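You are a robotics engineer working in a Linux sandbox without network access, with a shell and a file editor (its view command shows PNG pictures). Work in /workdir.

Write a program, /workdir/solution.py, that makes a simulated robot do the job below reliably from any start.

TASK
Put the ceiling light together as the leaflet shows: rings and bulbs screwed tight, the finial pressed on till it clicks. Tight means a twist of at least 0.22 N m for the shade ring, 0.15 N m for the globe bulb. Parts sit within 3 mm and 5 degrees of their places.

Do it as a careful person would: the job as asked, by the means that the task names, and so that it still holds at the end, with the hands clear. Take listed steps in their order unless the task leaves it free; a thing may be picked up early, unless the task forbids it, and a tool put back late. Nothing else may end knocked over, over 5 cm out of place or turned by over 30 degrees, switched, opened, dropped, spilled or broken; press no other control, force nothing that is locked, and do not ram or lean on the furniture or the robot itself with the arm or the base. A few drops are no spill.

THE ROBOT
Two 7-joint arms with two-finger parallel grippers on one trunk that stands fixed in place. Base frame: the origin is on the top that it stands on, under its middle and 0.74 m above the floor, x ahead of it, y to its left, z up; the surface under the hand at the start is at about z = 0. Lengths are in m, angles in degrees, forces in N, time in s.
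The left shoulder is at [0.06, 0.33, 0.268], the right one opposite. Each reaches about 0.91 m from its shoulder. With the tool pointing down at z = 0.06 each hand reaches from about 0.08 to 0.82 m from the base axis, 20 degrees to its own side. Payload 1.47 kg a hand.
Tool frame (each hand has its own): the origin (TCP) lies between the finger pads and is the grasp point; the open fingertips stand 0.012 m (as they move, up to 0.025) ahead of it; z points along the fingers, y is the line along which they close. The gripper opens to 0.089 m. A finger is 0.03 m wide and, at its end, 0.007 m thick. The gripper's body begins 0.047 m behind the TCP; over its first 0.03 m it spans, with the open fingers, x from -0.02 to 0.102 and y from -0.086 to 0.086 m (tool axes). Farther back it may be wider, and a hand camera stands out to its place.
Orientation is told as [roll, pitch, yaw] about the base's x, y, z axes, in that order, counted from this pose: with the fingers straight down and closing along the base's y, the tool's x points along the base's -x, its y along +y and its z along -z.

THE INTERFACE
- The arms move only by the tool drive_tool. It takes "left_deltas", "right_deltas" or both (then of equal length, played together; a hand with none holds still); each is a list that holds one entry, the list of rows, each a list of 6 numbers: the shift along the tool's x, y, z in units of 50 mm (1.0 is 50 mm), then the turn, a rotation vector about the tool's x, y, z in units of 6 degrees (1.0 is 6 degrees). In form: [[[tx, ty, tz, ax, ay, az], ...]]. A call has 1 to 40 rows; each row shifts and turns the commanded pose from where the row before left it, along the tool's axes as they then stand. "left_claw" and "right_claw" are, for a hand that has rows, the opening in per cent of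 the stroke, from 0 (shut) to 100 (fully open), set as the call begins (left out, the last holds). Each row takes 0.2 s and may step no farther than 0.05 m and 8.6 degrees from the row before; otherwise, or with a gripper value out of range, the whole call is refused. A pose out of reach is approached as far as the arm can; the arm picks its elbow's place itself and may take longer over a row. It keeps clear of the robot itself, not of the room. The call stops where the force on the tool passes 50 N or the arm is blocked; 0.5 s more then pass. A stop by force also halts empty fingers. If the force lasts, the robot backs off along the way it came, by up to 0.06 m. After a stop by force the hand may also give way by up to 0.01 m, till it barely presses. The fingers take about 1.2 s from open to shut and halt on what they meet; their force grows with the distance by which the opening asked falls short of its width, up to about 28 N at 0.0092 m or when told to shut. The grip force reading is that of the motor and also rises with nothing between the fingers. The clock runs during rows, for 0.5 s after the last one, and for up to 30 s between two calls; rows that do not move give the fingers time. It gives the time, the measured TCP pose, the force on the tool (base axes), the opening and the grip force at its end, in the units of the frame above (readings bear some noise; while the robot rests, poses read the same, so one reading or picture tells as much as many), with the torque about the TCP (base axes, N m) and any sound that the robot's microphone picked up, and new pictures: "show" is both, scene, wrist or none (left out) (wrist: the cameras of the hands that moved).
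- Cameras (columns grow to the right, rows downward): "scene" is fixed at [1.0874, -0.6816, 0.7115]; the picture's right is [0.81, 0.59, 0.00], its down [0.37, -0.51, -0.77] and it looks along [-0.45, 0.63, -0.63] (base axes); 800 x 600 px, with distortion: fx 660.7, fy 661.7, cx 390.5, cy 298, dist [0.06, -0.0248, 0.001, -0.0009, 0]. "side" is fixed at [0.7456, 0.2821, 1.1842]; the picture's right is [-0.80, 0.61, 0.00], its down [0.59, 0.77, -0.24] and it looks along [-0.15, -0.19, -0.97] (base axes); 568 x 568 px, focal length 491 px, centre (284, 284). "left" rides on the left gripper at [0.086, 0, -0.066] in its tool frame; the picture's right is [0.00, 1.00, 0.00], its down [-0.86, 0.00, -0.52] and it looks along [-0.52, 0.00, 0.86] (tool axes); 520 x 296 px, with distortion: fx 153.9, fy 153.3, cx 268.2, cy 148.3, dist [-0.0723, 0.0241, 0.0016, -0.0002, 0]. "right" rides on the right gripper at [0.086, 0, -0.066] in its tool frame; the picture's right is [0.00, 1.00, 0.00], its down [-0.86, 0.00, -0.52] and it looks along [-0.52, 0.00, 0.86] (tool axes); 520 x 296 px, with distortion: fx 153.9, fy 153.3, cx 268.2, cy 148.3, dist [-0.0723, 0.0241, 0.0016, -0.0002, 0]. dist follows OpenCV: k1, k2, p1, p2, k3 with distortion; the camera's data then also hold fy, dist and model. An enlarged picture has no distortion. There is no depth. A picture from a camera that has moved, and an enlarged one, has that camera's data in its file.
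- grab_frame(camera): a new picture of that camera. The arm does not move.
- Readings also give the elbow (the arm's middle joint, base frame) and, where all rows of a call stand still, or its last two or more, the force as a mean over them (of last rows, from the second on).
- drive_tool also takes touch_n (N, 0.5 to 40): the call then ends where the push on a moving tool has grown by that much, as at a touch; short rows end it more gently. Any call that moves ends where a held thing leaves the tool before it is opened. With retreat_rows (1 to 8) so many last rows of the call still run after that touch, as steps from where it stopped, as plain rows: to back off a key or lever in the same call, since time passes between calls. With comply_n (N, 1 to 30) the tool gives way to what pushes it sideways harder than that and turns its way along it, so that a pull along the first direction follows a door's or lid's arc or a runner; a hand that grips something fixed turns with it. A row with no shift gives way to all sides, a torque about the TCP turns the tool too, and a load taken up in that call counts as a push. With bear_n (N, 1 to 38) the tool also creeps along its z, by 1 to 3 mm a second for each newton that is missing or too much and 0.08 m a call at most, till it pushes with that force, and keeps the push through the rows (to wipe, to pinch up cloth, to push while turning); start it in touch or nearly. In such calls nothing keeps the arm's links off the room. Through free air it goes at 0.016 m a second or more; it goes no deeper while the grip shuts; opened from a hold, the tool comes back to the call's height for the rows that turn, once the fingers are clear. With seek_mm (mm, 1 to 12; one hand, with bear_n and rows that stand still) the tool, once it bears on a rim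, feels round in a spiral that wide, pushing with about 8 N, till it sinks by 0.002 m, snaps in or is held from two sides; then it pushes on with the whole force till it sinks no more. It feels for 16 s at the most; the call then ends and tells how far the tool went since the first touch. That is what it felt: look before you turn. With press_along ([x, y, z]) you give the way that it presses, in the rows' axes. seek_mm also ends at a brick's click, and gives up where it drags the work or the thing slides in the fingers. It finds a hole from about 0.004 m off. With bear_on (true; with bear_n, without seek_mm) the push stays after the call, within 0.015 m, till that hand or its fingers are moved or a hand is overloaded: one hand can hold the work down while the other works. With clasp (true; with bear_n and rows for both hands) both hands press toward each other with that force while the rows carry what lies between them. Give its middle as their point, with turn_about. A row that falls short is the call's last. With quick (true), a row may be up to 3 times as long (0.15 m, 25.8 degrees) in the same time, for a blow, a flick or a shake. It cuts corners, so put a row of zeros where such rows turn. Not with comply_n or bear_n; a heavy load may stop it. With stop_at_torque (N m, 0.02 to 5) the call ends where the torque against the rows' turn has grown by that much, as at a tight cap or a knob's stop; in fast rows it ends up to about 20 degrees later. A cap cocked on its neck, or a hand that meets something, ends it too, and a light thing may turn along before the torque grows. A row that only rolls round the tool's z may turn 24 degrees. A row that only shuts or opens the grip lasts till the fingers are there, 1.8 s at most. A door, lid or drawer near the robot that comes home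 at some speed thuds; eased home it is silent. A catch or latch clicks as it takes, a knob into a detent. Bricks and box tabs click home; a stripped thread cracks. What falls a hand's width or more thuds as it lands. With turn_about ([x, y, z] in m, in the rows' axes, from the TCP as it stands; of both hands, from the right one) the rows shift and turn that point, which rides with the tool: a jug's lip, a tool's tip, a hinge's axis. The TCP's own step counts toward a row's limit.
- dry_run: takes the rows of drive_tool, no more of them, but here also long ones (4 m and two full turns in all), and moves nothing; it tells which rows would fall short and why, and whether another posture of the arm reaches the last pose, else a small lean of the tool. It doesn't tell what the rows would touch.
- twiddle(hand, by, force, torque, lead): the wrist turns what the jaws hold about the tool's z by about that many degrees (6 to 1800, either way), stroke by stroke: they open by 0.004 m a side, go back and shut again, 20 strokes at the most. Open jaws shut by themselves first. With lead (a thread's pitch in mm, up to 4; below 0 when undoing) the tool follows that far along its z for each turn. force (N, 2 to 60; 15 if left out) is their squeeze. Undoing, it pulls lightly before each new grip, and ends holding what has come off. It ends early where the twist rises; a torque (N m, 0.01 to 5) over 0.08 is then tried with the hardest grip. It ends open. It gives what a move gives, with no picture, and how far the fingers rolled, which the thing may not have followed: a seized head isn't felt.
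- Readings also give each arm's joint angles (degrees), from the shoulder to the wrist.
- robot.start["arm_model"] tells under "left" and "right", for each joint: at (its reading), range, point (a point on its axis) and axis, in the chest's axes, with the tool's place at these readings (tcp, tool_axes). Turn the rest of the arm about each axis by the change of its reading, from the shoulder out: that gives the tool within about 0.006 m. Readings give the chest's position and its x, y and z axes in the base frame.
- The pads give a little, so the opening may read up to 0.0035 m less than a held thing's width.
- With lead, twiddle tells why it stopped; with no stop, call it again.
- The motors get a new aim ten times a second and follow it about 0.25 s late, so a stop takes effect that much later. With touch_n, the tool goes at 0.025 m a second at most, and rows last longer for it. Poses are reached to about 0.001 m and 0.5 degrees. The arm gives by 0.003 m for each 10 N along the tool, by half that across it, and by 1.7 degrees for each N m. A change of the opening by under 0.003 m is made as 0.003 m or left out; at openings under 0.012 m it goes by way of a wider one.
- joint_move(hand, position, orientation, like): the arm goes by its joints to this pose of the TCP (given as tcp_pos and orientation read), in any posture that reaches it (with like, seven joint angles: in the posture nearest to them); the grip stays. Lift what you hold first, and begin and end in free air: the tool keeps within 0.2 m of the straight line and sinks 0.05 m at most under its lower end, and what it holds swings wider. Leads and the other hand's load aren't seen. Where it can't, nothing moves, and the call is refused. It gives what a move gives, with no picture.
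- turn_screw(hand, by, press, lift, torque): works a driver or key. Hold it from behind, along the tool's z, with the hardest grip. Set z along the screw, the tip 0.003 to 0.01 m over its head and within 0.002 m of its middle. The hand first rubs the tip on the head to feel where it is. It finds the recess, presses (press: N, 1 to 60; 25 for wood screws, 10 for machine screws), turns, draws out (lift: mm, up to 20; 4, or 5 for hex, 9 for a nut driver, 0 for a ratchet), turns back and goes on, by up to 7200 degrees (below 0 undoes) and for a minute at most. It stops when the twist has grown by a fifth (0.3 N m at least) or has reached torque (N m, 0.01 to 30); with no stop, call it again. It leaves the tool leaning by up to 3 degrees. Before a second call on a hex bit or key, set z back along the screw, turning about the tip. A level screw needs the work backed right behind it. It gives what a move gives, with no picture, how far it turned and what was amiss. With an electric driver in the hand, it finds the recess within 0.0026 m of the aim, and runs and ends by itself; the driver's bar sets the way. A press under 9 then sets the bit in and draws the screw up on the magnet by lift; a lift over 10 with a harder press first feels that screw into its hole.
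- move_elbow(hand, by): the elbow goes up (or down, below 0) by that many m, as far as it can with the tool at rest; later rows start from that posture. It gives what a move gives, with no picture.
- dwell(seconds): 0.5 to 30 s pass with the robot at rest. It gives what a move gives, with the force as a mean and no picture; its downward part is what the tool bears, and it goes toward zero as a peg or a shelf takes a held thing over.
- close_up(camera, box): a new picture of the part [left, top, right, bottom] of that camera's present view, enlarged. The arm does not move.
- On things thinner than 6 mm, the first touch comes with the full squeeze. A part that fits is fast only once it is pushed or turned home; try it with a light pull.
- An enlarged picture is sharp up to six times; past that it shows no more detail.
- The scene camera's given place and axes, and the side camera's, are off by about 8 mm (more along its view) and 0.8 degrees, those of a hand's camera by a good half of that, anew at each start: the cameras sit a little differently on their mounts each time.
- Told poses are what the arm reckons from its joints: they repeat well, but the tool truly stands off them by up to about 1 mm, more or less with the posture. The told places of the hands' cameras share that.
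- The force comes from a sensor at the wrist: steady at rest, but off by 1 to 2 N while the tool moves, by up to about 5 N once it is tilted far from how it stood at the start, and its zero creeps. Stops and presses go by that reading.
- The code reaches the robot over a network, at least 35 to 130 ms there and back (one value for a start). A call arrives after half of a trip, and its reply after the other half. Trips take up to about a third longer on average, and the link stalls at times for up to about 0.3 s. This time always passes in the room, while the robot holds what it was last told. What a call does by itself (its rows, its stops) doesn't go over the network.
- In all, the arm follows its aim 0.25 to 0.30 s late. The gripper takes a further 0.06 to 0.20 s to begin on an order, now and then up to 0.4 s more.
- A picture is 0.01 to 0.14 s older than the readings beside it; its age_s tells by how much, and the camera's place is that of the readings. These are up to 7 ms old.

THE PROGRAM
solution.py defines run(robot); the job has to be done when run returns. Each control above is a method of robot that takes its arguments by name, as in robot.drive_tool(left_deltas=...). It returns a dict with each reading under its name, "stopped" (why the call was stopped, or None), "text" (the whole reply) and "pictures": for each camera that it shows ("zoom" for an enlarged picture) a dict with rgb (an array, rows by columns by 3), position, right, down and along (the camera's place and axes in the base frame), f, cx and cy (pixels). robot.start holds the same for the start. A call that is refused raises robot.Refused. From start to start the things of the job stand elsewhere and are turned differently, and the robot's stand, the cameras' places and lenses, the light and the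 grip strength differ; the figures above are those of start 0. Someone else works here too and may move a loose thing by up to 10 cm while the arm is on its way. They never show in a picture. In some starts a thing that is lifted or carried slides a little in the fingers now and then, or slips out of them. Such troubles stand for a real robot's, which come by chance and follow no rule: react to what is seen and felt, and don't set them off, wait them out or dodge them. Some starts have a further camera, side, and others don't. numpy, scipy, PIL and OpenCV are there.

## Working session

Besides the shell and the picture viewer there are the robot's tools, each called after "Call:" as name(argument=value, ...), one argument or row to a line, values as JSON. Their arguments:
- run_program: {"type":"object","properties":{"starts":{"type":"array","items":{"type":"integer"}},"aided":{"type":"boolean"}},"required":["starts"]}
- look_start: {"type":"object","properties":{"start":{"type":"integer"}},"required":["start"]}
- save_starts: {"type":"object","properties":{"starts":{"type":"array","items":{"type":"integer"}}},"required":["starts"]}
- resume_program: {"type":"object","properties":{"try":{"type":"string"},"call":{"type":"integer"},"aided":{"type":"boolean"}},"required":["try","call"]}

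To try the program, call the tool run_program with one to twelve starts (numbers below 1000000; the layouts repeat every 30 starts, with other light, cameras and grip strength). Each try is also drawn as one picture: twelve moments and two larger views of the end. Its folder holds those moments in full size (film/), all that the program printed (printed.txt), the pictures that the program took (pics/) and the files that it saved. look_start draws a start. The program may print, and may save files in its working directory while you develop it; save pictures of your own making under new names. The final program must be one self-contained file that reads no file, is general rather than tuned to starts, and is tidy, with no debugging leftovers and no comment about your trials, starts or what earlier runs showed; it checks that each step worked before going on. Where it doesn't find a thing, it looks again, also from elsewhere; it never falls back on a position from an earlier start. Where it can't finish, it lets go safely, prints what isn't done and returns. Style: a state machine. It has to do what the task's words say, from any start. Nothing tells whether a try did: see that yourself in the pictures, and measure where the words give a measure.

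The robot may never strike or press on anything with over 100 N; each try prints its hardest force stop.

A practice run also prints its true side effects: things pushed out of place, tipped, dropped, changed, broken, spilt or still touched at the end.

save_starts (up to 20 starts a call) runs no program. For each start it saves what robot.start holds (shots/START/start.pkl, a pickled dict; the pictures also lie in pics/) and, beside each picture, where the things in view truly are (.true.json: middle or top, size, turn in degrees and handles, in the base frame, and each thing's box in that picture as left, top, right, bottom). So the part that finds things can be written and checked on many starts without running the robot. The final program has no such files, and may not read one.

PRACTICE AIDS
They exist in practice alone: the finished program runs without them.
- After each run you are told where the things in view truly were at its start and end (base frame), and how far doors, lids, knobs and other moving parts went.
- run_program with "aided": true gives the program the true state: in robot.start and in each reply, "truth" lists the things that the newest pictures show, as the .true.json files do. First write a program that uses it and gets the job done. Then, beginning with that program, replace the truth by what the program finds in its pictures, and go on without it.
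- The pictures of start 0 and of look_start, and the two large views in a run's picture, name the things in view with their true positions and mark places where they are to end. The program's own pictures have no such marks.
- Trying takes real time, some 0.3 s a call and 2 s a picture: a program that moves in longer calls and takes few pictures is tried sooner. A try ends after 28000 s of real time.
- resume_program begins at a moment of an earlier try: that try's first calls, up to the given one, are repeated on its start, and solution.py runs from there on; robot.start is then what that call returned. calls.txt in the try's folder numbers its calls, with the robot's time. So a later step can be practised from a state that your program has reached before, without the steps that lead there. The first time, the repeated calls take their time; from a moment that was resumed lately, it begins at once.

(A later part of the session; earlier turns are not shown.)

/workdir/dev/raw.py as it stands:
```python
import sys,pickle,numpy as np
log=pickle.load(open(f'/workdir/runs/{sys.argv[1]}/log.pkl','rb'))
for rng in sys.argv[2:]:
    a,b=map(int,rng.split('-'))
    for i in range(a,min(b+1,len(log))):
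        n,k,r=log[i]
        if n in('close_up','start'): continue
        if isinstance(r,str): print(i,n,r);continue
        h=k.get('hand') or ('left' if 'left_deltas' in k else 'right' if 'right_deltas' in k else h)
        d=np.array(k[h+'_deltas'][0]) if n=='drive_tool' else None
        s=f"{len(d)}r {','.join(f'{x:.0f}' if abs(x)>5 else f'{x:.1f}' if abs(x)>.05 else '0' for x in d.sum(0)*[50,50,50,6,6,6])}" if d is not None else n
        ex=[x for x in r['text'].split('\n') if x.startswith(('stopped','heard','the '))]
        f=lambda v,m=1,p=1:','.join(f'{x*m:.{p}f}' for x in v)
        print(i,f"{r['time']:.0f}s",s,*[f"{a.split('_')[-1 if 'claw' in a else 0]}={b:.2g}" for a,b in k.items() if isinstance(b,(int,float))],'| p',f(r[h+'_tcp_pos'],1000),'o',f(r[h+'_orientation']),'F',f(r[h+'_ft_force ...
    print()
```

Call:
run_program(
  starts=[4,6,10,11,12,13,14,15,16,17,18,19],
  aided=true,
)

```text
start 4: the program ran to its end; ended at 1001 s after 580 calls; force stops 0; side effects: none; picture: runs/021_start4/film.png
truly, at the start (base frame, m): socket sleeve middle [0.71, -0.211, 0.029], turned -145.0 degrees; enamel shade middle [0.668, -0.385, 0.028], turned -110.0 degrees; socket sleeve middle [0.619, -0.164, 0.029], turned -166.0 degrees; enamel shade middle [0.429, -0.417, 0.026], turned 177.0 degrees; socket sleeve middle [0.502, -0.167, 0.029], turned -169.0 degrees; enamel shade middle [0.456, 0.45, 0.028], turned 1.0 degrees; stem tube middle [0.425, -0.185, 0.053], turned 90.0 degrees; shade ring middle [0.595, 0.325, 0.02], turned 90.0 degrees; shade ring middle [0.635, 0.497, 0.008], turned 138.0 degrees; shade ring middle [0.681, 0.312, 0.02], turned 153.0 degrees; globe bulb middle [0.665, 0.235, 0.05], turned 90.0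 degrees; globe bulb middle [0.565, 0.235, 0.05], turned 90.0 degrees; globe bulb middle [0.486, 0.265, 0.031], turned -80.0 degrees; finial middle [0.688, 0.375, 0.023], turned -60.0 degrees; drop cloth middle [0.222, 0.59, 0.025], its own corners [[0.142, 0.687, 0.007], [0.19, 0.593, 0.001], [0.141, 0.512, 0.04], [0.304, 0.586, 0.003]], 16% lying open; light leaflet middle [0.217, 0.012, 0.133], turned 96.0 degrees
truly, at the end (base frame, m): socket sleeve middle [0.598, -0.051, 0.049], turned -139.0 degrees; enamel shade middle [0.456, 0.028, 0.081], turned -47.0 degrees; socket sleeve middle [0.455, 0.027, 0.049], turned -120.0 degrees; enamel shade middle [0.599, -0.051, 0.081], turned 118.0 degrees; socket sleeve middle [0.594, 0.112, 0.049], turned 132.0 degrees; enamel shade middle [0.594, 0.111, 0.081], turned 60.0 degrees; stem tube middle [0.549, 0.028, 0.073], turned 146.0 degrees; shade ring middle [0.455, 0.027, 0.077], turned 114.0 degrees; shade ring middle [0.594, 0.111, 0.077], turned -50.0 degrees; shade ring middle [0.598, -0.051, 0.077], turned -4.0 degrees; globe bulb middle [0.455, 0.027, 0.109], turned -171.0 degrees; globe bulb middle [0.594, 0.111, 0.109], turned -78.0 degrees; globe bulb middle [0.598, -0.051, 0.109], turned 141.0 degrees; finial middle [0.549, 0.029, 0.131], turned -144.0 degrees; drop cloth middle [0.222, 0.59, 0.025], its own corners [[0.142, 0.687, 0.007], [0.19, 0.593, 0.001], [0.141, 0.512, 0.04], [0.304, 0.586, 0.003]], 16% lying open

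start 6: the program ran to its end; ended at 314 s after 190 calls; force stops 0; side effects: none; picture: runs/021_start6/film.png
truly, at the start (base frame, m): socket sleeve middle [0.724, -0.083, 0.029], turned -160.0 degrees; enamel shade middle [0.674, -0.398, 0.028], turned -53.0 degrees; socket sleeve middle [0.599, -0.243, 0.029], turned 176.0 degrees; enamel shade middle [0.41, -0.331, 0.028], turned 159.0 degrees; socket sleeve middle [0.682, -0.238, 0.029], turned -129.0 degrees; enamel shade middle [0.418, 0.376, 0.028], turned -143.0 degrees; stem tube middle [0.425, -0.185, 0.053], turned 90.0 degrees; shade ring middle [0.595, 0.325, 0.02], turned 90.0 degrees; shade ring middle [0.589, 0.468, 0.02], turned 156.0 degrees; shade ring middle [0.68, 0.325, 0.02], turned 90.0 degrees; globe bulb middle [0.665, 0.235, 0.05], turned 90.0 degrees; globe bulb middle [0.565, 0.235, 0.05], turned 90.0 degrees; globe bulb middle [0.423, 0.236, 0.031], turned -1.0 degrees; finial middle [0.719, 0.399, 0.023], turned -51.0 degrees; light leaflet middle [0.204, 0.045, 0.133], turned 99.0 degrees; lamp canopy middle [0.55, 0.03, 0.068], turned 90.0 degrees
truly, at the end (base frame, m): socket sleeve middle [0.597, 0.111, 0.049], turned -145.0 degrees; enamel shade middle [0.674, -0.398, 0.028], turned -53.0 degrees; socket sleeve middle [0.599, -0.051, 0.049], turned 177.0 degrees; enamel shade middle [0.41, -0.331, 0.028], turned 159.0 degrees; socket sleeve middle [0.457, 0.027, 0.049], turned -60.0 degrees; enamel shade middle [0.418, 0.376, 0.028], turned -143.0 degrees; stem tube middle [0.551, 0.028, 0.073], turned 139.0 degrees; shade ring middle [0.595, 0.325, 0.02], turned 90.0 degrees; shade ring middle [0.589, 0.468, 0.02], turned 156.0 degrees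; shade ring middle [0.68, 0.325, 0.02], turned 90.0 degrees; globe bulb middle [0.665, 0.235, 0.05], turned 90.0 degrees; globe bulb middle [0.565, 0.235, 0.05], turned 90.0 degrees; globe bulb middle [0.423, 0.236, 0.031], turned -1.0 degrees; finial middle [0.72, 0.399, 0.023], turned -45.0 degrees; drop cloth middle [0.222, 0.59, 0.025], its own corners [[0.142, 0.687, 0.007], [0.19, 0.593, 0.001], [0.141, 0.512, 0.04], [0.304, 0.586, 0.003]], 16% lying open

start 10: the program ran to its end; ended at 1034 s after 641 calls; force stops 0; side effects: none; picture: runs/021_start10/film.png
truly, at the start (base frame, m): socket sleeve middle [0.701, -0.198, 0.029], turned 164.0 degrees; enamel shade middle [0.643, -0.401, 0.028], turned 169.0 degrees; socket sleeve middle [0.617, -0.167, 0.029], turned -112.0 degrees; enamel shade middle [0.427, -0.387, 0.028], turned 68.0 degrees; socket sleeve middle [0.542, -0.166, 0.029], turned 88.0 degrees; enamel shade middle [0.447, 0.393, 0.028], turned 87.0 degrees; stem tube middle [0.425, -0.185, 0.053], turned 90.0 degrees; shade ring middle [0.595, 0.325, 0.02], turned 90.0 degrees; shade ring middle [0.583, 0.482, 0.016], turned 149.0 degrees; shade ring middle [0.68, 0.325, 0.02], turned 90.0 degrees; globe bulb middle [0.665, 0.235, 0.05], turned 90.0 degrees; globe bulb middle [0.53, 0.245, 0.031], turned -3.0 degrees; globe bulb middle [0.36, 0.217, 0.027], turned 175.0 degrees; finial middle [0.714, 0.448, 0.023], turned -8.0 degrees; light leaflet middle [0.233, 0.043, 0.133], turned 90.0 degrees; drop cloth middle [0.222, 0.59, 0.025], its own corners [[0.142, 0.687, 0.007], [0.19, 0.593, 0.001], [0.141, 0.512, 0.04], [0.304, 0.586, 0.003]], 16% lying open
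truly, at the end (base frame, m): socket sleeve middle [0.456, 0.032, 0.049], turned -155.0 degrees; enamel shade middle [0.457, 0.033, 0.081], turned -88.0 degrees; socket sleeve middle [0.599, 0.111, 0.049], turned -144.0 degrees; enamel shade middle [0.595, -0.051, 0.081], turned 20.0 degrees; socket sleeve middle [0.596, -0.051, 0.049], turned 117.0 degrees; enamel shade middle [0.599, 0.11, 0.081], turned 88.0 degrees; stem tube middle [0.55, 0.031, 0.073], turned 102.0 degrees; shade ring middle [0.456, 0.033, 0.077], turned -108.0 degrees; shade ring middle [0.599, 0.111, 0.077], turned 139.0 degrees; shade ring middle [0.595, -0.052, 0.077], turned -126.0 degrees; globe bulb middle [0.456, 0.033, 0.109], turned -85.0 degrees; globe bulb middle [0.599, 0.111, 0.109], turned 11.0 degrees; globe bulb middle [0.595, -0.052, 0.109], turned 100.0 degrees; finial middle [0.55, 0.031, 0.131], turned 45.0 degrees; drop cloth middle [0.222, 0.59, 0.025], its own corners [[0.142, 0.687, 0.007], [0.19, 0.593, 0.001], [0.141, 0.512, 0.04], [0.304, 0.586, 0.003]], 16% lying open

start 11: the program ran to its end; ended at 926 s after 545 calls; force stops 0; side effects: none; picture: runs/021_start11/film.png
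truly, at the start (base frame, m): socket sleeve middle [0.723, 0.076, 0.029], turned 90.0 degrees; enamel shade middle [0.646, -0.369, 0.028], turned -128.0 degrees; socket sleeve middle [0.701, -0.152, 0.029], turned -108.0 degrees; enamel shade middle [0.36, -0.32, 0.023], turned 71.0 degrees; socket sleeve middle [0.506, -0.217, 0.029], turned 62.0 degrees; enamel shade middle [0.407, 0.409, 0.028], turned 76.0 degrees; stem tube middle [0.425, -0.185, 0.053], turned 90.0 degrees; shade ring middle [0.595, 0.325, 0.02], turned 90.0 degrees; shade ring middle [0.646, 0.465, 0.02], turned 27.0 degrees; shade ring middle [0.68, 0.325, 0.02], turned 90.0 degrees; globe bulb middle [0.665, 0.235, 0.05], turned 90.0 degrees; globe bulb middle [0.565, 0.235, 0.05], turned 90.0 degrees; globe bulb middle [0.481, 0.269, 0.031], turned -81.0 degrees; finial middle [0.722, 0.127, 0.023], turned -158.0 degrees; light leaflet middle [0.232, 0.025, 0.133], turned 80.0 degrees; lamp canopy middle [0.55, 0.03, 0.068], turned 90.0 degrees
truly, at the end (base frame, m): socket sleeve middle [0.6, 0.111, 0.049], turned 133.0 degrees; enamel shade middle [0.455, 0.033, 0.081], turned -8.0 degrees; socket sleeve middle [0.456, 0.034, 0.049], turned -50.0 degrees; enamel shade middle [0.594, -0.052, 0.081], turned 24.0 degrees; socket sleeve middle [0.594, -0.052, 0.049], turned 44.0 degrees; enamel shade middle [0.599, 0.11, 0.081], turned 73.0 degrees; stem tube middle [0.55, 0.031, 0.073], turned 89.0 degrees; shade ring middle [0.593, -0.052, 0.077], turned 174.0 degrees; shade ring middle [0.455, 0.034, 0.077], turned -177.0 degrees; shade ring middle [0.599, 0.11, 0.077], turned 96.0 degrees; globe bulb middle [0.455, 0.034, 0.109], turned -79.0 degrees; globe bulb middle [0.599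, 0.11, 0.109], turned 146.0 degrees; globe bulb middle [0.593, -0.052, 0.109], turned 146.0 degrees; finial middle [0.549, 0.031, 0.131], turned 100.0 degrees; drop cloth middle [0.222, 0.59, 0.025], its own corners [[0.142, 0.687, 0.007], [0.19, 0.593, 0.001], [0.141, 0.512, 0.04], [0.304, 0.586, 0.003]], 16% lying open

start 12: the program ran to its end; ended at 1024 s after 570 calls; force stops 0; side effects: none; picture: runs/021_start12/film.png
truly, at the start (base frame, m): socket sleeve middle [0.62, -0.235, 0.029], turned 90.0 degrees; enamel shade middle [0.615, -0.403, 0.028], turned -35.0 degrees; socket sleeve middle [0.538, -0.235, 0.029], turned 90.0 degrees; enamel shade middle [0.327, -0.363, 0.026], turned 79.0 degrees; socket sleeve middle [0.46, -0.294, 0.029], turned 5.0 degrees; enamel shade middle [0.355, 0.35, 0.028], turned 58.0 degrees; stem tube middle [0.375, -0.235, 0.053], turned 90.0 degrees; shade ring middle [0.545, 0.275, 0.02], turned 90.0 degrees; shade ring middle [0.557, 0.404, 0.02], turned -127.0 degrees; shade ring middle [0.63, 0.275, 0.02], turned 90.0 degrees; globe bulb middle [0.615, 0.185, 0.05], turned 90.0 degrees; globe bulb middle [0.355, 0.202, 0.031], turned -81.0 degrees; globe bulb middle [0.415, 0.185, 0.05], turned 90.0 degrees; finial middle [0.649, 0.342, 0.023], turned -84.0 degrees; lamp canopy middle [0.5, -0.02, 0.068], turned 90.0 degrees; light leaflet middle [0.171, 0.015, 0.133], turned 87.0 degrees
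truly, at the end (base frame, m): socket sleeve middle [0.407, -0.018, 0.049], turned 119.0 degrees; enamel shade middle [0.406, -0.018, 0.081], turned 23.0 degrees; socket sleeve middle [0.549, 0.061, 0.049], turned 134.0 degrees; enamel shade middle [0.547, -0.101, 0.081], turned -14.0 degrees; socket sleeve middle [0.546, -0.101, 0.049], turned 34.0 degrees; enamel shade middle [0.55, 0.061, 0.081], turned 161.0 degrees; stem tube middle [0.501, -0.019, 0.073], turned 135.0 degrees; shade ring middle [0.407, -0.018, 0.077], turned -37.0 degrees; shade ring middle [0.549, 0.061, 0.077], turned -123.0 degrees; shade ring middle [0.546, -0.102, 0.077], turned 160.0 degrees; globe bulb middle [0.407, -0.018, 0.109], turned 174.0 degrees; globe bulb middle [0.549, 0.061, 0.109], turned 115.0 degrees; globe bulb middle [0.546, -0.102, 0.109], turned -33.0 degrees; finial middle [0.501, -0.02, 0.131], turned 64.0 degrees; drop cloth middle [0.172, 0.54, 0.025], its own corners [[0.092, 0.637, 0.007], [0.14, 0.543, 0.001], [0.091, 0.462, 0.04], [0.254, 0.536, 0.003]], 16% lying open

start 13: the program ran to its end; ended at 976 s after 569 calls; force stops 0; side effects: none; picture: runs/021_start13/film.png
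truly, at the start (base frame, m): socket sleeve middle [0.714, -0.077, 0.029], turned -11.0 degrees; enamel shade middle [0.658, -0.301, 0.028], turned -143.0 degrees; socket sleeve middle [0.588, -0.085, 0.029], turned 90.0 degrees; enamel shade middle [0.446, -0.32, 0.025], turned -133.0 degrees; socket sleeve middle [0.506, -0.085, 0.029], turned 90.0 degrees; enamel shade middle [0.457, 0.546, 0.028], turned 75.0 degrees; stem tube middle [0.425, -0.085, 0.053], turned 90.0 degrees; shade ring middle [0.595, 0.425, 0.02], turned 90.0 degrees; shade ring middle [0.61, 0.563, 0.02], turned -18.0 degrees; shade ring middle [0.68, 0.425, 0.02], turned 90.0 degrees; globe bulb middle [0.665, 0.335, 0.05], turned 90.0 degrees; globe bulb middle [0.565, 0.335, 0.05], turned 90.0 degrees; globe bulb middle [0.338, 0.317, 0.019], turned -164.0 degrees; finial middle [0.679, 0.555, 0.023], turned -138.0 degrees; light leaflet middle [0.225, 0.065, 0.133], turned 93.0 degrees; lamp canopy middle [0.55, 0.13, 0.068], turned 90.0 degrees
truly, at the end (base frame, m): socket sleeve middle [0.599, 0.211, 0.049], turned 48.0 degrees; enamel shade middle [0.596, 0.049, 0.081], turned -84.0 degrees; socket sleeve middle [0.457, 0.132, 0.049], turned 133.0 degrees; enamel shade middle [0.457, 0.134, 0.081], turned -105.0 degrees; socket sleeve middle [0.596, 0.048, 0.049], turned 118.0 degrees; enamel shade middle [0.599, 0.211, 0.081], turned 102.0 degrees; stem tube middle [0.55, 0.131, 0.073], turned 56.0 degrees; shade ring middle [0.595, 0.048, 0.077], turned -175.0 degrees; shade ring middle [0.599, 0.211, 0.077], turned 16.0 degrees; shade ring middle [0.456, 0.133, 0.077], turned -81.0 degrees; globe bulb middle [0.456, 0.133, 0.109], turned -171.0 degrees; globe bulb middle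 [0.599, 0.211, 0.109], turned -96.0 degrees; globe bulb middle [0.595, 0.048, 0.109], turned 85.0 degrees; finial middle [0.55, 0.131, 0.131], turned 115.0 degrees; drop cloth middle [0.222, 0.69, 0.025], its own corners [[0.142, 0.787, 0.007], [0.19, 0.693, 0.001], [0.141, 0.612, 0.04], [0.304, 0.686, 0.003]], 16% lying open; lamp canopy middle [0.55, 0.131, 0.068], turned 89.0 degrees

start 14: the program ran to its end; ended at 945 s after 575 calls; force stops 0; side effects: none; picture: runs/021_start14/film.png
truly, at the start (base frame, m): socket sleeve middle [0.718, -0.213, 0.029], turned -70.0 degrees; enamel shade middle [0.671, -0.402, 0.028], turned -180.0 degrees; socket sleeve middle [0.627, -0.207, 0.029], turned 44.0 degrees; enamel shade middle [0.399, -0.348, 0.028], turned 73.0 degrees; socket sleeve middle [0.506, -0.185, 0.029], turned 90.0 degrees; enamel shade middle [0.478, 0.415, 0.028], turned 178.0 degrees; stem tube middle [0.425, -0.185, 0.053], turned 90.0 degrees; shade ring middle [0.4, 0.267, 0.02], turned -16.0 degrees; shade ring middle [0.648, 0.504, 0.008], turned -175.0 degrees; shade ring middle [0.674, 0.334, 0.02], turned -136.0 degrees; globe bulb middle [0.619, 0.212, 0.031], turned -172.0 degrees; globe bulb middle [0.565, 0.235, 0.05], turned 90.0 degrees; globe bulb middle [0.509, 0.302, 0.031], turned 47.0 degrees; finial middle [0.68, 0.412, 0.029], turned 90.0 degrees; light leaflet middle [0.231, -0.022, 0.133], turned 85.0 degrees; lamp canopy middle [0.55, 0.03, 0.068], turned 90.0 degrees
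truly, at the end (base frame, m): socket sleeve middle [0.599, -0.052, 0.049], turned -71.0 degrees; enamel shade middle [0.457, 0.03, 0.081], turned -60.0 degrees; socket sleeve middle [0.457, 0.03, 0.049], turned 59.0 degrees; enamel shade middle [0.598, -0.052, 0.081], turned 30.0 degrees; socket sleeve middle [0.599, 0.111, 0.049], turned 59.0 degrees; enamel shade middle [0.598, 0.111, 0.081], turned 175.0 degrees; stem tube middle [0.551, 0.03, 0.073], turned 74.0 degrees; shade ring middle [0.598, 0.111, 0.077], turned -6.0 degrees; shade ring middle [0.457, 0.03, 0.077], turned -6.0 degrees; shade ring middle [0.598, -0.052, 0.077], turned 5.0 degrees; globe bulb middle [0.457, 0.03, 0.109], turned 171.0 degrees; globe bulb middle [0.598, 0.111, 0.109], turned -65.0 degrees; globe bulb middle [0.598, -0.052, 0.109], turned -38.0 degrees; finial middle [0.551, 0.03, 0.131], turned 59.0 degrees; drop cloth middle [0.222, 0.59, 0.025], its own corners [[0.142, 0.687, 0.007], [0.19, 0.593, 0.001], [0.141, 0.512, 0.04], [0.304, 0.586, 0.003]], 16% lying open

start 15: the program ran to its end; ended at 1093 s after 619 calls; force stops 0; side effects: none; picture: runs/021_start15/film.png
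truly, at the start (base frame, m): socket sleeve middle [0.673, -0.254, 0.029], turned -18.0 degrees; enamel shade middle [0.616, -0.432, 0.028], turned -86.0 degrees; socket sleeve middle [0.57, -0.253, 0.029], turned 67.0 degrees; enamel shade middle [0.357, -0.367, 0.028], turned -75.0 degrees; socket sleeve middle [0.456, -0.235, 0.029], turned 90.0 degrees; enamel shade middle [0.404, 0.399, 0.028], turned -8.0 degrees; stem tube middle [0.375, -0.235, 0.053], turned 90.0 degrees; shade ring middle [0.521, 0.273, 0.02], turned -55.0 degrees; shade ring middle [0.546, 0.373, 0.02], turned 57.0 degrees; shade ring middle [0.63, 0.275, 0.02], turned 90.0 degrees; globe bulb middle [0.553, 0.177, 0.031], turned -151.0 degrees; globe bulb middle [0.43, 0.259, 0.031], turned -3.0 degrees; globe bulb middle [0.273, 0.338, 0.019], turned -63.0 degrees; finial middle [0.672, 0.385, 0.023], turned 74.0 degrees; lamp canopy middle [0.5, -0.02, 0.068], turned 90.0 degrees; lamp work board middle [0.505, -0.02, 0.015], turned 90.0 degrees
truly, at the end (base frame, m): socket sleeve middle [0.55, 0.06, 0.049], turned -20.0 degrees; enamel shade middle [0.408, -0.018, 0.081], turned -14.0 degrees; socket sleeve middle [0.408, -0.018, 0.049], turned 125.0 degrees; enamel shade middle [0.547, -0.103, 0.081], turned -136.0 degrees; socket sleeve middle [0.547, -0.102, 0.049], turned 74.0 degrees; enamel shade middle [0.551, 0.06, 0.081], turned 51.0 degrees; stem tube middle [0.501, -0.02, 0.073], turned 145.0 degrees; shade ring middle [0.407, -0.018, 0.077], turned 73.0 degrees; shade ring middle [0.55, 0.06, 0.077], turned 96.0 degrees; shade ring middle [0.547, -0.102, 0.077], turned -158.0 degrees; globe bulb middle [0.407, -0.018, 0.109], turned 123.0 degrees; globe bulb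 middle [0.55, 0.06, 0.109], turned 155.0 degrees; globe bulb middle [0.547, -0.102, 0.109], turned 133.0 degrees; finial middle [0.501, -0.02, 0.131], turned 101.0 degrees; drop cloth middle [0.172, 0.54, 0.025], its own corners [[0.092, 0.637, 0.007], [0.14, 0.543, 0.001], [0.091, 0.462, 0.04], [0.254, 0.536, 0.003]], 16% lying open

start 16: the program ran to its end; ended at 929 s after 565 calls; force stops 0; side effects: none; picture: runs/021_start16/film.png
truly, at the start (base frame, m): socket sleeve middle [0.626, -0.214, 0.029], turned -1.0 degrees; enamel shade middle [0.601, -0.414, 0.028], turned -120.0 degrees; socket sleeve middle [0.538, -0.235, 0.029], turned 90.0 degrees; enamel shade middle [0.393, -0.441, 0.028], turned 19.0 degrees; socket sleeve middle [0.469, -0.219, 0.029], turned -95.0 degrees; enamel shade middle [0.33, 0.315, 0.027], turned 156.0 degrees; stem tube middle [0.375, -0.235, 0.053], turned 90.0 degrees; shade ring middle [0.473, 0.282, 0.02], turned -7.0 degrees; shade ring middle [0.501, 0.373, 0.02], turned -27.0 degrees; shade ring middle [0.63, 0.275, 0.02], turned 90.0 degrees; globe bulb middle [0.615, 0.185, 0.05], turned 90.0 degrees; globe bulb middle [0.515, 0.185, 0.05], turned 90.0 degrees; globe bulb middle [0.565, 0.266, 0.031], turned 4.0 degrees; finial middle [0.63, 0.362, 0.029], turned 90.0 degrees; light leaflet middle [0.208, -0.066, 0.133], turned 91.0 degrees; lamp canopy middle [0.5, -0.02, 0.068], turned 90.0 degrees
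truly, at the end (base frame, m): socket sleeve middle [0.407, -0.02, 0.049], turned 58.0 degrees; enamel shade middle [0.407, -0.02, 0.081], turned -1.0 degrees; socket sleeve middle [0.549, 0.061, 0.049], turned 149.0 degrees; enamel shade middle [0.547, -0.102, 0.081], turned -41.0 degrees; socket sleeve middle [0.548, -0.102, 0.049], turned -111.0 degrees; enamel shade middle [0.55, 0.06, 0.081], turned -155.0 degrees; stem tube middle [0.501, -0.02, 0.073], turned 100.0 degrees; shade ring middle [0.548, 0.061, 0.077], turned 30.0 degrees; shade ring middle [0.548, -0.102, 0.077], turned 117.0 degrees; shade ring middle [0.407, -0.02, 0.077], turned 145.0 degrees; globe bulb middle [0.407, -0.02, 0.109], turned 173.0 degrees; globe bulb middle [0.548, 0.061, 0.109], turned -113.0 degrees; globe bulb middle [0.548, -0.102, 0.109], turned 39.0 degrees; finial middle [0.501, -0.02, 0.131], turned 14.0 degrees; drop cloth middle [0.172, 0.54, 0.025], its own corners [[0.092, 0.637, 0.007], [0.14, 0.543, 0.001], [0.091, 0.462, 0.04], [0.254, 0.536, 0.003]], 16% lying open

start 17: the program ran to its end; ended at 511 s after 335 calls; force stops 0; side effects: none; picture: runs/021_start17/film.png
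truly, at the start (base frame, m): socket sleeve middle [0.709, -0.155, 0.029], turned -175.0 degrees; enamel shade middle [0.582, -0.374, 0.028], turned -171.0 degrees; socket sleeve middle [0.588, -0.185, 0.029], turned 90.0 degrees; enamel shade middle [0.387, -0.309, 0.028], turned -36.0 degrees; socket sleeve middle [0.501, -0.164, 0.029], turned 65.0 degrees; enamel shade middle [0.467, 0.385, 0.028], turned 90.0 degrees; stem tube middle [0.425, -0.185, 0.053], turned 90.0 degrees; shade ring middle [0.595, 0.325, 0.02], turned 90.0 degrees; shade ring middle [0.595, 0.412, 0.02], turned 90.0 degrees; shade ring middle [0.68, 0.325, 0.02], turned 90.0 degrees; globe bulb middle [0.434, 0.259, 0.031], turned -163.0 degrees; globe bulb middle [0.528, 0.257, 0.031], turned -170.0 degrees; globe bulb middle [0.355, 0.28, 0.019], turned 177.0 degrees; finial middle [0.676, 0.467, 0.023], turned 34.0 degrees; light leaflet middle [0.242, 0.111, 0.133], turned 90.0 degrees; lamp canopy middle [0.55, 0.03, 0.068], turned 90.0 degrees
truly, at the end (base frame, m): socket sleeve middle [0.598, 0.111, 0.049], turned -175.0 degrees; enamel shade middle [0.582, -0.374, 0.028], turned -171.0 degrees; socket sleeve middle [0.597, -0.051, 0.049], turned 90.0 degrees; enamel shade middle [0.387, -0.309, 0.028], turned -36.0 degrees; socket sleeve middle [0.456, 0.03, 0.049], turned 96.0 degrees; enamel shade middle [0.467, 0.385, 0.028], turned 90.0 degrees; stem tube middle [0.55, 0.03, 0.073], turned 103.0 degrees; shade ring middle [0.595, 0.325, 0.02], turned 90.0 degrees; shade ring middle [0.595, 0.412, 0.02], turned 90.0 degrees; shade ring middle [0.68, 0.325, 0.02], turned 90.0 degrees; globe bulb middle [0.434, 0.259, 0.031], turned -163.0 degrees; globe bulb middle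 [0.528, 0.257, 0.031], turned -170.0 degrees; globe bulb middle [0.355, 0.28, 0.019], turned 177.0 degrees; finial middle [0.676, 0.467, 0.023], turned 34.0 degrees; drop cloth middle [0.222, 0.59, 0.025], its own corners [[0.142, 0.687, 0.007], [0.19, 0.593, 0.001], [0.141, 0.512, 0.04], [0.304, 0.586, 0.003]], 16% lying open

start 18: the program ran to its end; ended at 1022 s after 584 calls; force stops 0; side effects: none; picture: runs/021_start18/film.png
truly, at the start (base frame, m): socket sleeve middle [0.717, -0.185, 0.029], turned -75.0 degrees; enamel shade middle [0.669, -0.329, 0.028], turned -35.0 degrees; socket sleeve middle [0.634, -0.167, 0.029], turned -27.0 degrees; enamel shade middle [0.42, -0.344, 0.028], turned -141.0 degrees; socket sleeve middle [0.506, -0.185, 0.029], turned 90.0 degrees; enamel shade middle [0.378, 0.374, 0.026], turned -87.0 degrees; stem tube middle [0.425, -0.185, 0.053], turned 90.0 degrees; shade ring middle [0.595, 0.325, 0.02], turned 90.0 degrees; shade ring middle [0.61, 0.465, 0.02], turned -7.0 degrees; shade ring middle [0.68, 0.325, 0.02], turned 90.0 degrees; globe bulb middle [0.665, 0.235, 0.05], turned 90.0 degrees; globe bulb middle [0.499, 0.271, 0.031], turned 74.0 degrees; globe bulb middle [0.404, 0.233, 0.03], turned 101.0 degrees; finial middle [0.697, 0.426, 0.023], turned 68.0 degrees; light leaflet middle [0.194, 0.01, 0.133], turned 87.0 degrees; lamp canopy middle [0.55, 0.03, 0.068], turned 90.0 degrees
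truly, at the end (base frame, m): socket sleeve middle [0.599, 0.111, 0.049], turned -76.0 degrees; enamel shade middle [0.457, 0.033, 0.081], turned 88.0 degrees; socket sleeve middle [0.596, -0.052, 0.049], turned -29.0 degrees; enamel shade middle [0.596, -0.052, 0.081], turned 127.0 degrees; socket sleeve middle [0.457, 0.033, 0.049], turned 134.0 degrees; enamel shade middle [0.599, 0.11, 0.081], turned -13.0 degrees; stem tube middle [0.551, 0.03, 0.073], turned 101.0 degrees; shade ring middle [0.595, -0.052, 0.077], turned -142.0 degrees; shade ring middle [0.456, 0.033, 0.077], turned 160.0 degrees; shade ring middle [0.599, 0.111, 0.077], turned 144.0 degrees; globe bulb middle [0.456, 0.033, 0.109], turned -97.0 degrees; globe bulb middle [0.599, 0.111, 0.109], turned 118.0 degrees; globe bulb middle [0.595, -0.052, 0.109], turned 92.0 degrees; finial middle [0.55, 0.03, 0.131], turned 97.0 degrees; drop cloth middle [0.222, 0.59, 0.025], its own corners [[0.142, 0.687, 0.007], [0.19, 0.593, 0.001], [0.141, 0.512, 0.04], [0.304, 0.586, 0.003]], 16% lying open

start 19: the program ran to its end; ended at 1038 s after 629 calls; force stops 0; side effects: none; picture: runs/021_start19/film.png
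truly, at the start (base frame, m): socket sleeve middle [0.615, -0.096, 0.029], turned 152.0 degrees; enamel shade middle [0.593, -0.332, 0.028], turned -53.0 degrees; socket sleeve middle [0.54, -0.167, 0.029], turned 89.0 degrees; enamel shade middle [0.42, -0.275, 0.028], turned 90.0 degrees; socket sleeve middle [0.456, -0.135, 0.029], turned 90.0 degrees; enamel shade middle [0.323, 0.407, 0.025], turned 23.0 degrees; stem tube middle [0.375, -0.135, 0.053], turned 90.0 degrees; shade ring middle [0.467, 0.296, 0.02], turned -171.0 degrees; shade ring middle [0.567, 0.552, 0.008], turned -14.0 degrees; shade ring middle [0.544, 0.364, 0.02], turned -168.0 degrees; globe bulb middle [0.611, 0.35, 0.031], turned 154.0 degrees; globe bulb middle [0.565, 0.283, 0.031], turned -15.0 degrees; globe bulb middle [0.329, 0.272, 0.028], turned 166.0 degrees; finial middle [0.673, 0.434, 0.023], turned 45.0 degrees; lamp canopy middle [0.5, 0.08, 0.068], turned 90.0 degrees; lamp work board middle [0.505, 0.08, 0.015], turned 90.0 degrees
truly, at the end (base frame, m): socket sleeve middle [0.549, 0.16, 0.049], turned 127.0 degrees; enamel shade middle [0.407, 0.079, 0.081], turned -9.0 degrees; socket sleeve middle [0.407, 0.08, 0.049], turned 149.0 degrees; enamel shade middle [0.547, -0.003, 0.081], turned -17.0 degrees; socket sleeve middle [0.547, -0.003, 0.049], turned 119.0 degrees; enamel shade middle [0.548, 0.159, 0.081], turned 67.0 degrees; stem tube middle [0.5, 0.078, 0.073], turned 74.0 degrees; shade ring middle [0.548, 0.16, 0.077], turned -46.0 degrees; shade ring middle [0.547, -0.003, 0.077], turned -25.0 degrees; shade ring middle [0.407, 0.079, 0.077], turned -51.0 degrees; globe bulb middle [0.407, 0.079, 0.109], turned -140.0 degrees; globe bulb middle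 [0.548, 0.16, 0.109], turned -153.0 degrees; globe bulb middle [0.547, -0.003, 0.109], turned -88.0 degrees; finial middle [0.501, 0.079, 0.131], turned -141.0 degrees
```

```bash
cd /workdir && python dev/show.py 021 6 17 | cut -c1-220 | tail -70
```

```text
===== 021_start6 twists
#56 sleeve r 682,-238,29 t0 l0 f0.7/.80 fNone/.00! !#56 approach the socket sleeve doesn't lie as it did found!sleeve 637,-286,29 e0.9
#71 sleeve r 637,-286,29 t0 l0 f0.9/.82 f0.9/.86 L0.8/.85 L0.4/.78 seek![0.0001, -0.0035, -0.0008 ins-0.1 l1 chk2.1,-3.6 t0.0/.37 n2!
#120 tube r 424,-185,53 t0 l0 f0.9/.90 f1.1/.94 L2.3/.84 L0.6/.96 ins0.5 l0 chk0.6,-5.2 t0.0/.85 n4 !#145 choose no finial lies so that it can be taken !Not fitted: 1 x finial, 3 x enamel shade, 3 x shade ring, 3 x globe
===== 021_start17 twists
#129 finial l 676,466,23 t93 l20 f0.3/.83 f0.5/.79 !#138 grasp the fingers met something on their way down
#143 finial l 676,467,23 t93 l20 f0.2/.84 f0.3/.88 !#151 grasp the fingers met something on their way down
#156 finial l 676,467,23 t93 l43 f1.1/.80 f1.1/.67 !#164 grasp the fingers met something on their way down
#169 finial l 675,468,23 t93 l43 f1.0/.82 f0.7/.82 !#177 grasp the fingers met something on their way down
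#182 finial l 675,467,23 t93 l20 f0.2/.80 f0.2/.90 !#190 grasp the fingers met something on their way down
#195 finial l 676,467,23 t93 l20 f0.1/.82 f0.7/.78 !#203 grasp the fingers met something on their way down
#208 finial l 676,466,23 t93 l43 f1.2/.79 f0.9/.67 !#216 grasp the fingers met something on their way down
#221 finial l 675,468,23 t93 l43 f1.0/.80 f0.8/.82 !#229 grasp the fingers met something on their way down
#234 finial l 675,467,23 t93 l20 f0.2/.84 f0.0/.89 !#242 grasp the fingers met something on their way down
#247 finial l 676,467,23 t93 l20 f0.2/.84 f0.7/.80 !#255 grasp the fingers met something on their way down
#260 finial l 676,466,23 t93 l43 f1.2/.81 f0.7/.69 !#268 grasp the fingers met something on their way down
#273 finial l 675,467,23 t93 l43 f1.1/.76 f0.9/.84 !#281 grasp the fingers met something on their way down
#286 finial l 675,468,23 t93 l20 f0.1/.83 f0.1/.88 !#294 grasp the fingers met something on their way down
#299 finial l 676,467,23 t93 l20 f0.3/.79 f0.3/.80 !#307 grasp the fingers met something on their way down
#312 finial l 676,467,23 t93 l43 f1.1/.80 f0.6/.68 !#320 grasp the fingers met something on their way down
#325 finial l 675,467,23 t93 l43 f0.9/.86 f0.9/.84 !#333 grasp the fingers met something on their way down !Not fitted: 1 x finial, 3 x enamel shade, 3 x shade ring, 3 x globe bulb. Last trouble: the fingers met somethin
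```

```bash
cd /workdir && python dev/raw.py 021_start17 129-139 | cut -c1-420; python dev/raw.py 021_start17 163-164 | cut -c1-420; ls runs/021_start17/film
```

```text
129 208s joint_move | p 499.9,-480.2,299.8 o 0.0,0.2,90.0 F 1.0,0.3,-0.4 T -0.04,0.16,-0.02 w 29.2
130 210s joint_move | p 674.6,473.4,198.0 o -0.2,-19.7,-75.6 F -0.6,0.1,0.1 T 0.01,-0.08,0.01 w 88.7
131 212s 1r 0,0,0,0,0,0 claw=47 | p 674.3,473.4,198.8 o 0.0,-20.0,-75.7 F -0.2,-0.5,0.3 T 0.08,-0.02,0.00 w 41.1
135 215s 5r 41,-0.1,110,0.3,0,0.8 | p 674.0,474.2,81.0 o 0.1,-20.0,-76.3 F -0.2,-0.1,0.7 T 0.04,-0.03,0.00 w 41.1
138 219s 14r 16,-0.3,46,0,0,0 touch=4 | p 674.7,474.1,38.5 o 0.0,-20.0,-76.3 F -0.5,0.1,0.4 T 0.05,-0.01,-0.01 w 41.1 stopped in row 14 .. the force on the tool changed by 
139 221s dwell seconds=1.5 | p 674.8,473.9,38.6 o 0.1,-20.0,-76.3 F -0.2,-0.3,0.4 T 0.05,-0.02,0.00 w 41.1

164 259s 15r 32,-16,38,-0.1,0,-0.1 touch=4 | p 666.5,483.0,41.6 o 22.9,-38.0,-89.8 F -0.3,1.7,0.6 T 0.07,0.00,-0.02 w 31.3 stopped in row 15 .. the force on the tool changed by 

00_0s.png
01_16s.png
02_73s.png
03_94s.png
04_122s.png
05_163s.png
06_198s.png
07_251s.png
08_297s.png
09_354s.png
10_446s.png
11_511s.png
```

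```bash
cd /workdir && cat dev/raw.py | head -30; cat dev/trace.py | head -120
```

```text
import sys,pickle,numpy as np
log=pickle.load(open(f'/workdir/runs/{sys.argv[1]}/log.pkl','rb'))
for rng in sys.argv[2:]:
    a,b=map(int,rng.split('-'))
    for i in range(a,min(b+1,len(log))):
        n,k,r=log[i]
        if n in('close_up','start'): continue
        if isinstance(r,str): print(i,n,r);continue
        h=k.get('hand') or ('left' if 'left_deltas' in k else 'right' if 'right_deltas' in k else h)
        d=np.array(k[h+'_deltas'][0]) if n=='drive_tool' else None
        s=f"{len(d)}r {','.join(f'{x:.0f}' if abs(x)>5 else f'{x:.1f}' if abs(x)>.05 else '0' for x in d.sum(0)*[50,50,50,6,6,6])}" if d is not None else n
        ex=[x for x in r['text'].split('\n') if x.startswith(('stopped','heard','the '))]
        f=lambda v,m=1,p=1:','.join(f'{x*m:.{p}f}' for x in v)
        print(i,f"{r['time']:.0f}s",s,*[f"{a.split('_')[-1 if 'claw' in a else 0]}={b:.2g}" for a,b in k.items() if isinstance(b,(int,float))],'| p',f(r[h+'_tcp_pos'],1000),'o',f(r[h+'_orientation']),'F',f(r[h+'_ft_force']),'T',f(r[h+'_ft_torque'],1,2),'w',f"{r[h+'_grip_width']*1000:.1f}",*[x[:18]+'..'+x.split(':',1)[-1][:34] for x in ex])
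    print()


# ---- development trace (not part of the final program)
import pickle, time, sys, traceback
np.set_printoptions(precision=1, suppress=True, linewidth=250)
class Recorder:
    def __init__(s, robot):
        s._r, s.start, s.Refused, s.log, s.truth, s.t = robot, robot.start, robot.Refused, [], [], 0
        s.log.append(('start', {}, s._slim(robot.start)))
    def _slim(s, r):
        return {k: ({c: {**{a: b for a, b in p.items() if a != 'rgb'}} for c, p in v.items()} if k == 'pictures' else v) for k, v in r.items()}
    def __getattr__(s, name):
        def call(**k):
            try: r = getattr(s._r, name)(**k)
            except s.Refused as e:
                s.log.append((name, k, str(e))); print('   REFUSED', name, e); raise
            s.log.append((name, k, s._slim(r))); s.t = r.get('time', s.t)
            if r.get('truth'): s.truth = (s.truth + [r['truth']])[-3:]
            extra = [x[:110] for x in r['text'].split('\n') if x.startswith(('stopped', 'heard', 'the '))]
            if extra and name != 'close_up':
                h = k.get('hand') or ('left' if 'left_deltas' in k else 'right')
                print(f"     #{len(s.log)-1}", {a: b for a, b in k.items() if a in ('touch_n', 'bear_n', 'seek_mm')}, 'z', r[h+'_tcp_pos'][2], 'F', r[h+'_ft_force'], 'Tz', r[h+'_ft_torque'][2], 'w', r[h+'_grip_width'], extra)
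            return r
        return call
    def err(s, body, name=None):
        ts = [t for tr in s.truth[::-1] for t in tr if t['name'] == (name or body.shape.name)]
        if not ts: return f'at {body.middle*1000} tilt {body.tilt:.1f}'
        t = min(ts, key=lambda t: norm(body.middle - t['centre']))
        return f"at {body.middle*1000} err {(body.middle - t['centre'])*1000} tilt {body.tilt:.1f}/{t['tilt']}"
def traced(robot):
    global refine
    rec = Recorder(robot); last = {}
    def wrap(cls, name, before=None, after=None):
        f = getattr(cls, name); f = getattr(f, 'raw', f)
        def g(self, *a, **k):
            if before: before(self, *a)
            try: r = f(self, *a, **k)
            except Setback as e:
                if before: print('   SETBACK', name, e)
                raise
            if after: after(self, r, *a)
            return r
        g.raw = f; setattr(cls, name, g)
    raw = getattr(refine, 'raw', refine)
    def refine(*a, **k):
        last['fit'] = raw(*a, **k); return last['fit']
    refine.raw = raw
    def att(tool): return f"lean {angle_between(tool.axis,-UP):.0f}>{bearing_of(tool.axis):.0f} yaw {bearing_of(-tool.R[:,0]):.0f}"
    notes = dict(
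        survey=lambda j, r: print('   lamp', j.world.frame.p*1000, 'leaflet', len(j.world.leaflet), 'missing', [j.world.missing(k) for k in LEAFLET_ORDER], [(c.mount_error.p*1000, np.degrees(rotvec_of(c.mount_error.R))) for c in j.rig.cameras.values()]),
        choose=lambda j, r: r is State.APPROACH and print('== PICK', j.kind.name, j.pick.arm.side, j.pick.part.middle*1000, f'tilt {j.pick.part.tilt:.0f} cost {j.pick.cost:.1f}', att(j.pick.tool), f'open {j.pick.opening:.3f}'),
        insert=lambda j, r: print(f'   inserted {(j.height - j.kind.home - j.kind.thread)*1000:.1f}', att(j.arm.pose), 'post', j.place.post.pose.p[:2]*1000),
        check=lambda j, r: print('   checked', rec.err(last['fit'][0]), 'off', (last['fit'][0].middle - j.kind.at_home(j.post).middle)*1000, f"sup {last['fit'][1].support:.2f} fastened {j.fastened} fitted {len(j.world.fitted)}"))
    for st in State:
        if st is not State.DONE:
            wrap(Job, st.value, lambda j, n=st.value: print(f' [{rec.t:.0f}s #{len(rec.log)}] {n}'), notes.get(st.value))
    wrap(Job, 'measure_load', None, lambda j, r, *a: print('   load', j.load.point(j.kind.waist)*1000, f'slant {slant(j.load):.1f} w {j.arm.width}', rec.err(j.load.within(j.arm.pose)), f"sup {last['fit'][1].support:.2f}"))
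    wrap(Job, 'tighten', None, lambda j, r, *a: print('   tighten', r, [e[2][j.arm.side+'_ft_torque'][2] for e in list(itertools.takewhile(lambda e: not e[2]['stopped'], rec.log[::-1]))[::-1]], 'z', j.arm.pose.p[2]))
    wrap(World, 'follow', None, lambda w, r, *a: print('   follow', r and rec.err(r), f"sup {last['fit'][1].support:.2f}"))
    wrap(World, 'register', None, lambda w, r, *a: print(f'   register {r:.2f} yaw {bearing_of(w.frame.R[:,0]):.1f}', rec.err(Body(Block((1, 1, 112), 0), w.frame), 'lamp canopy')))
    wrap(World, '_admit', None, lambda w, r, b: b in w.loose and print('   found', b.shape.name, rec.err(b), f"sup {last['fit'][1].support:.2f}"))
    return rec
def run(robot):
    rec = traced(robot)
    try: Job(rec).run()
    except Exception: traceback.print_exc(file=sys.stdout)
    pickle.dump(rec.log, open('log.pkl', 'wb'))
    print('cpu', time.process_time(), 'sim', rec.t)
    print(' ' * 3000)
```

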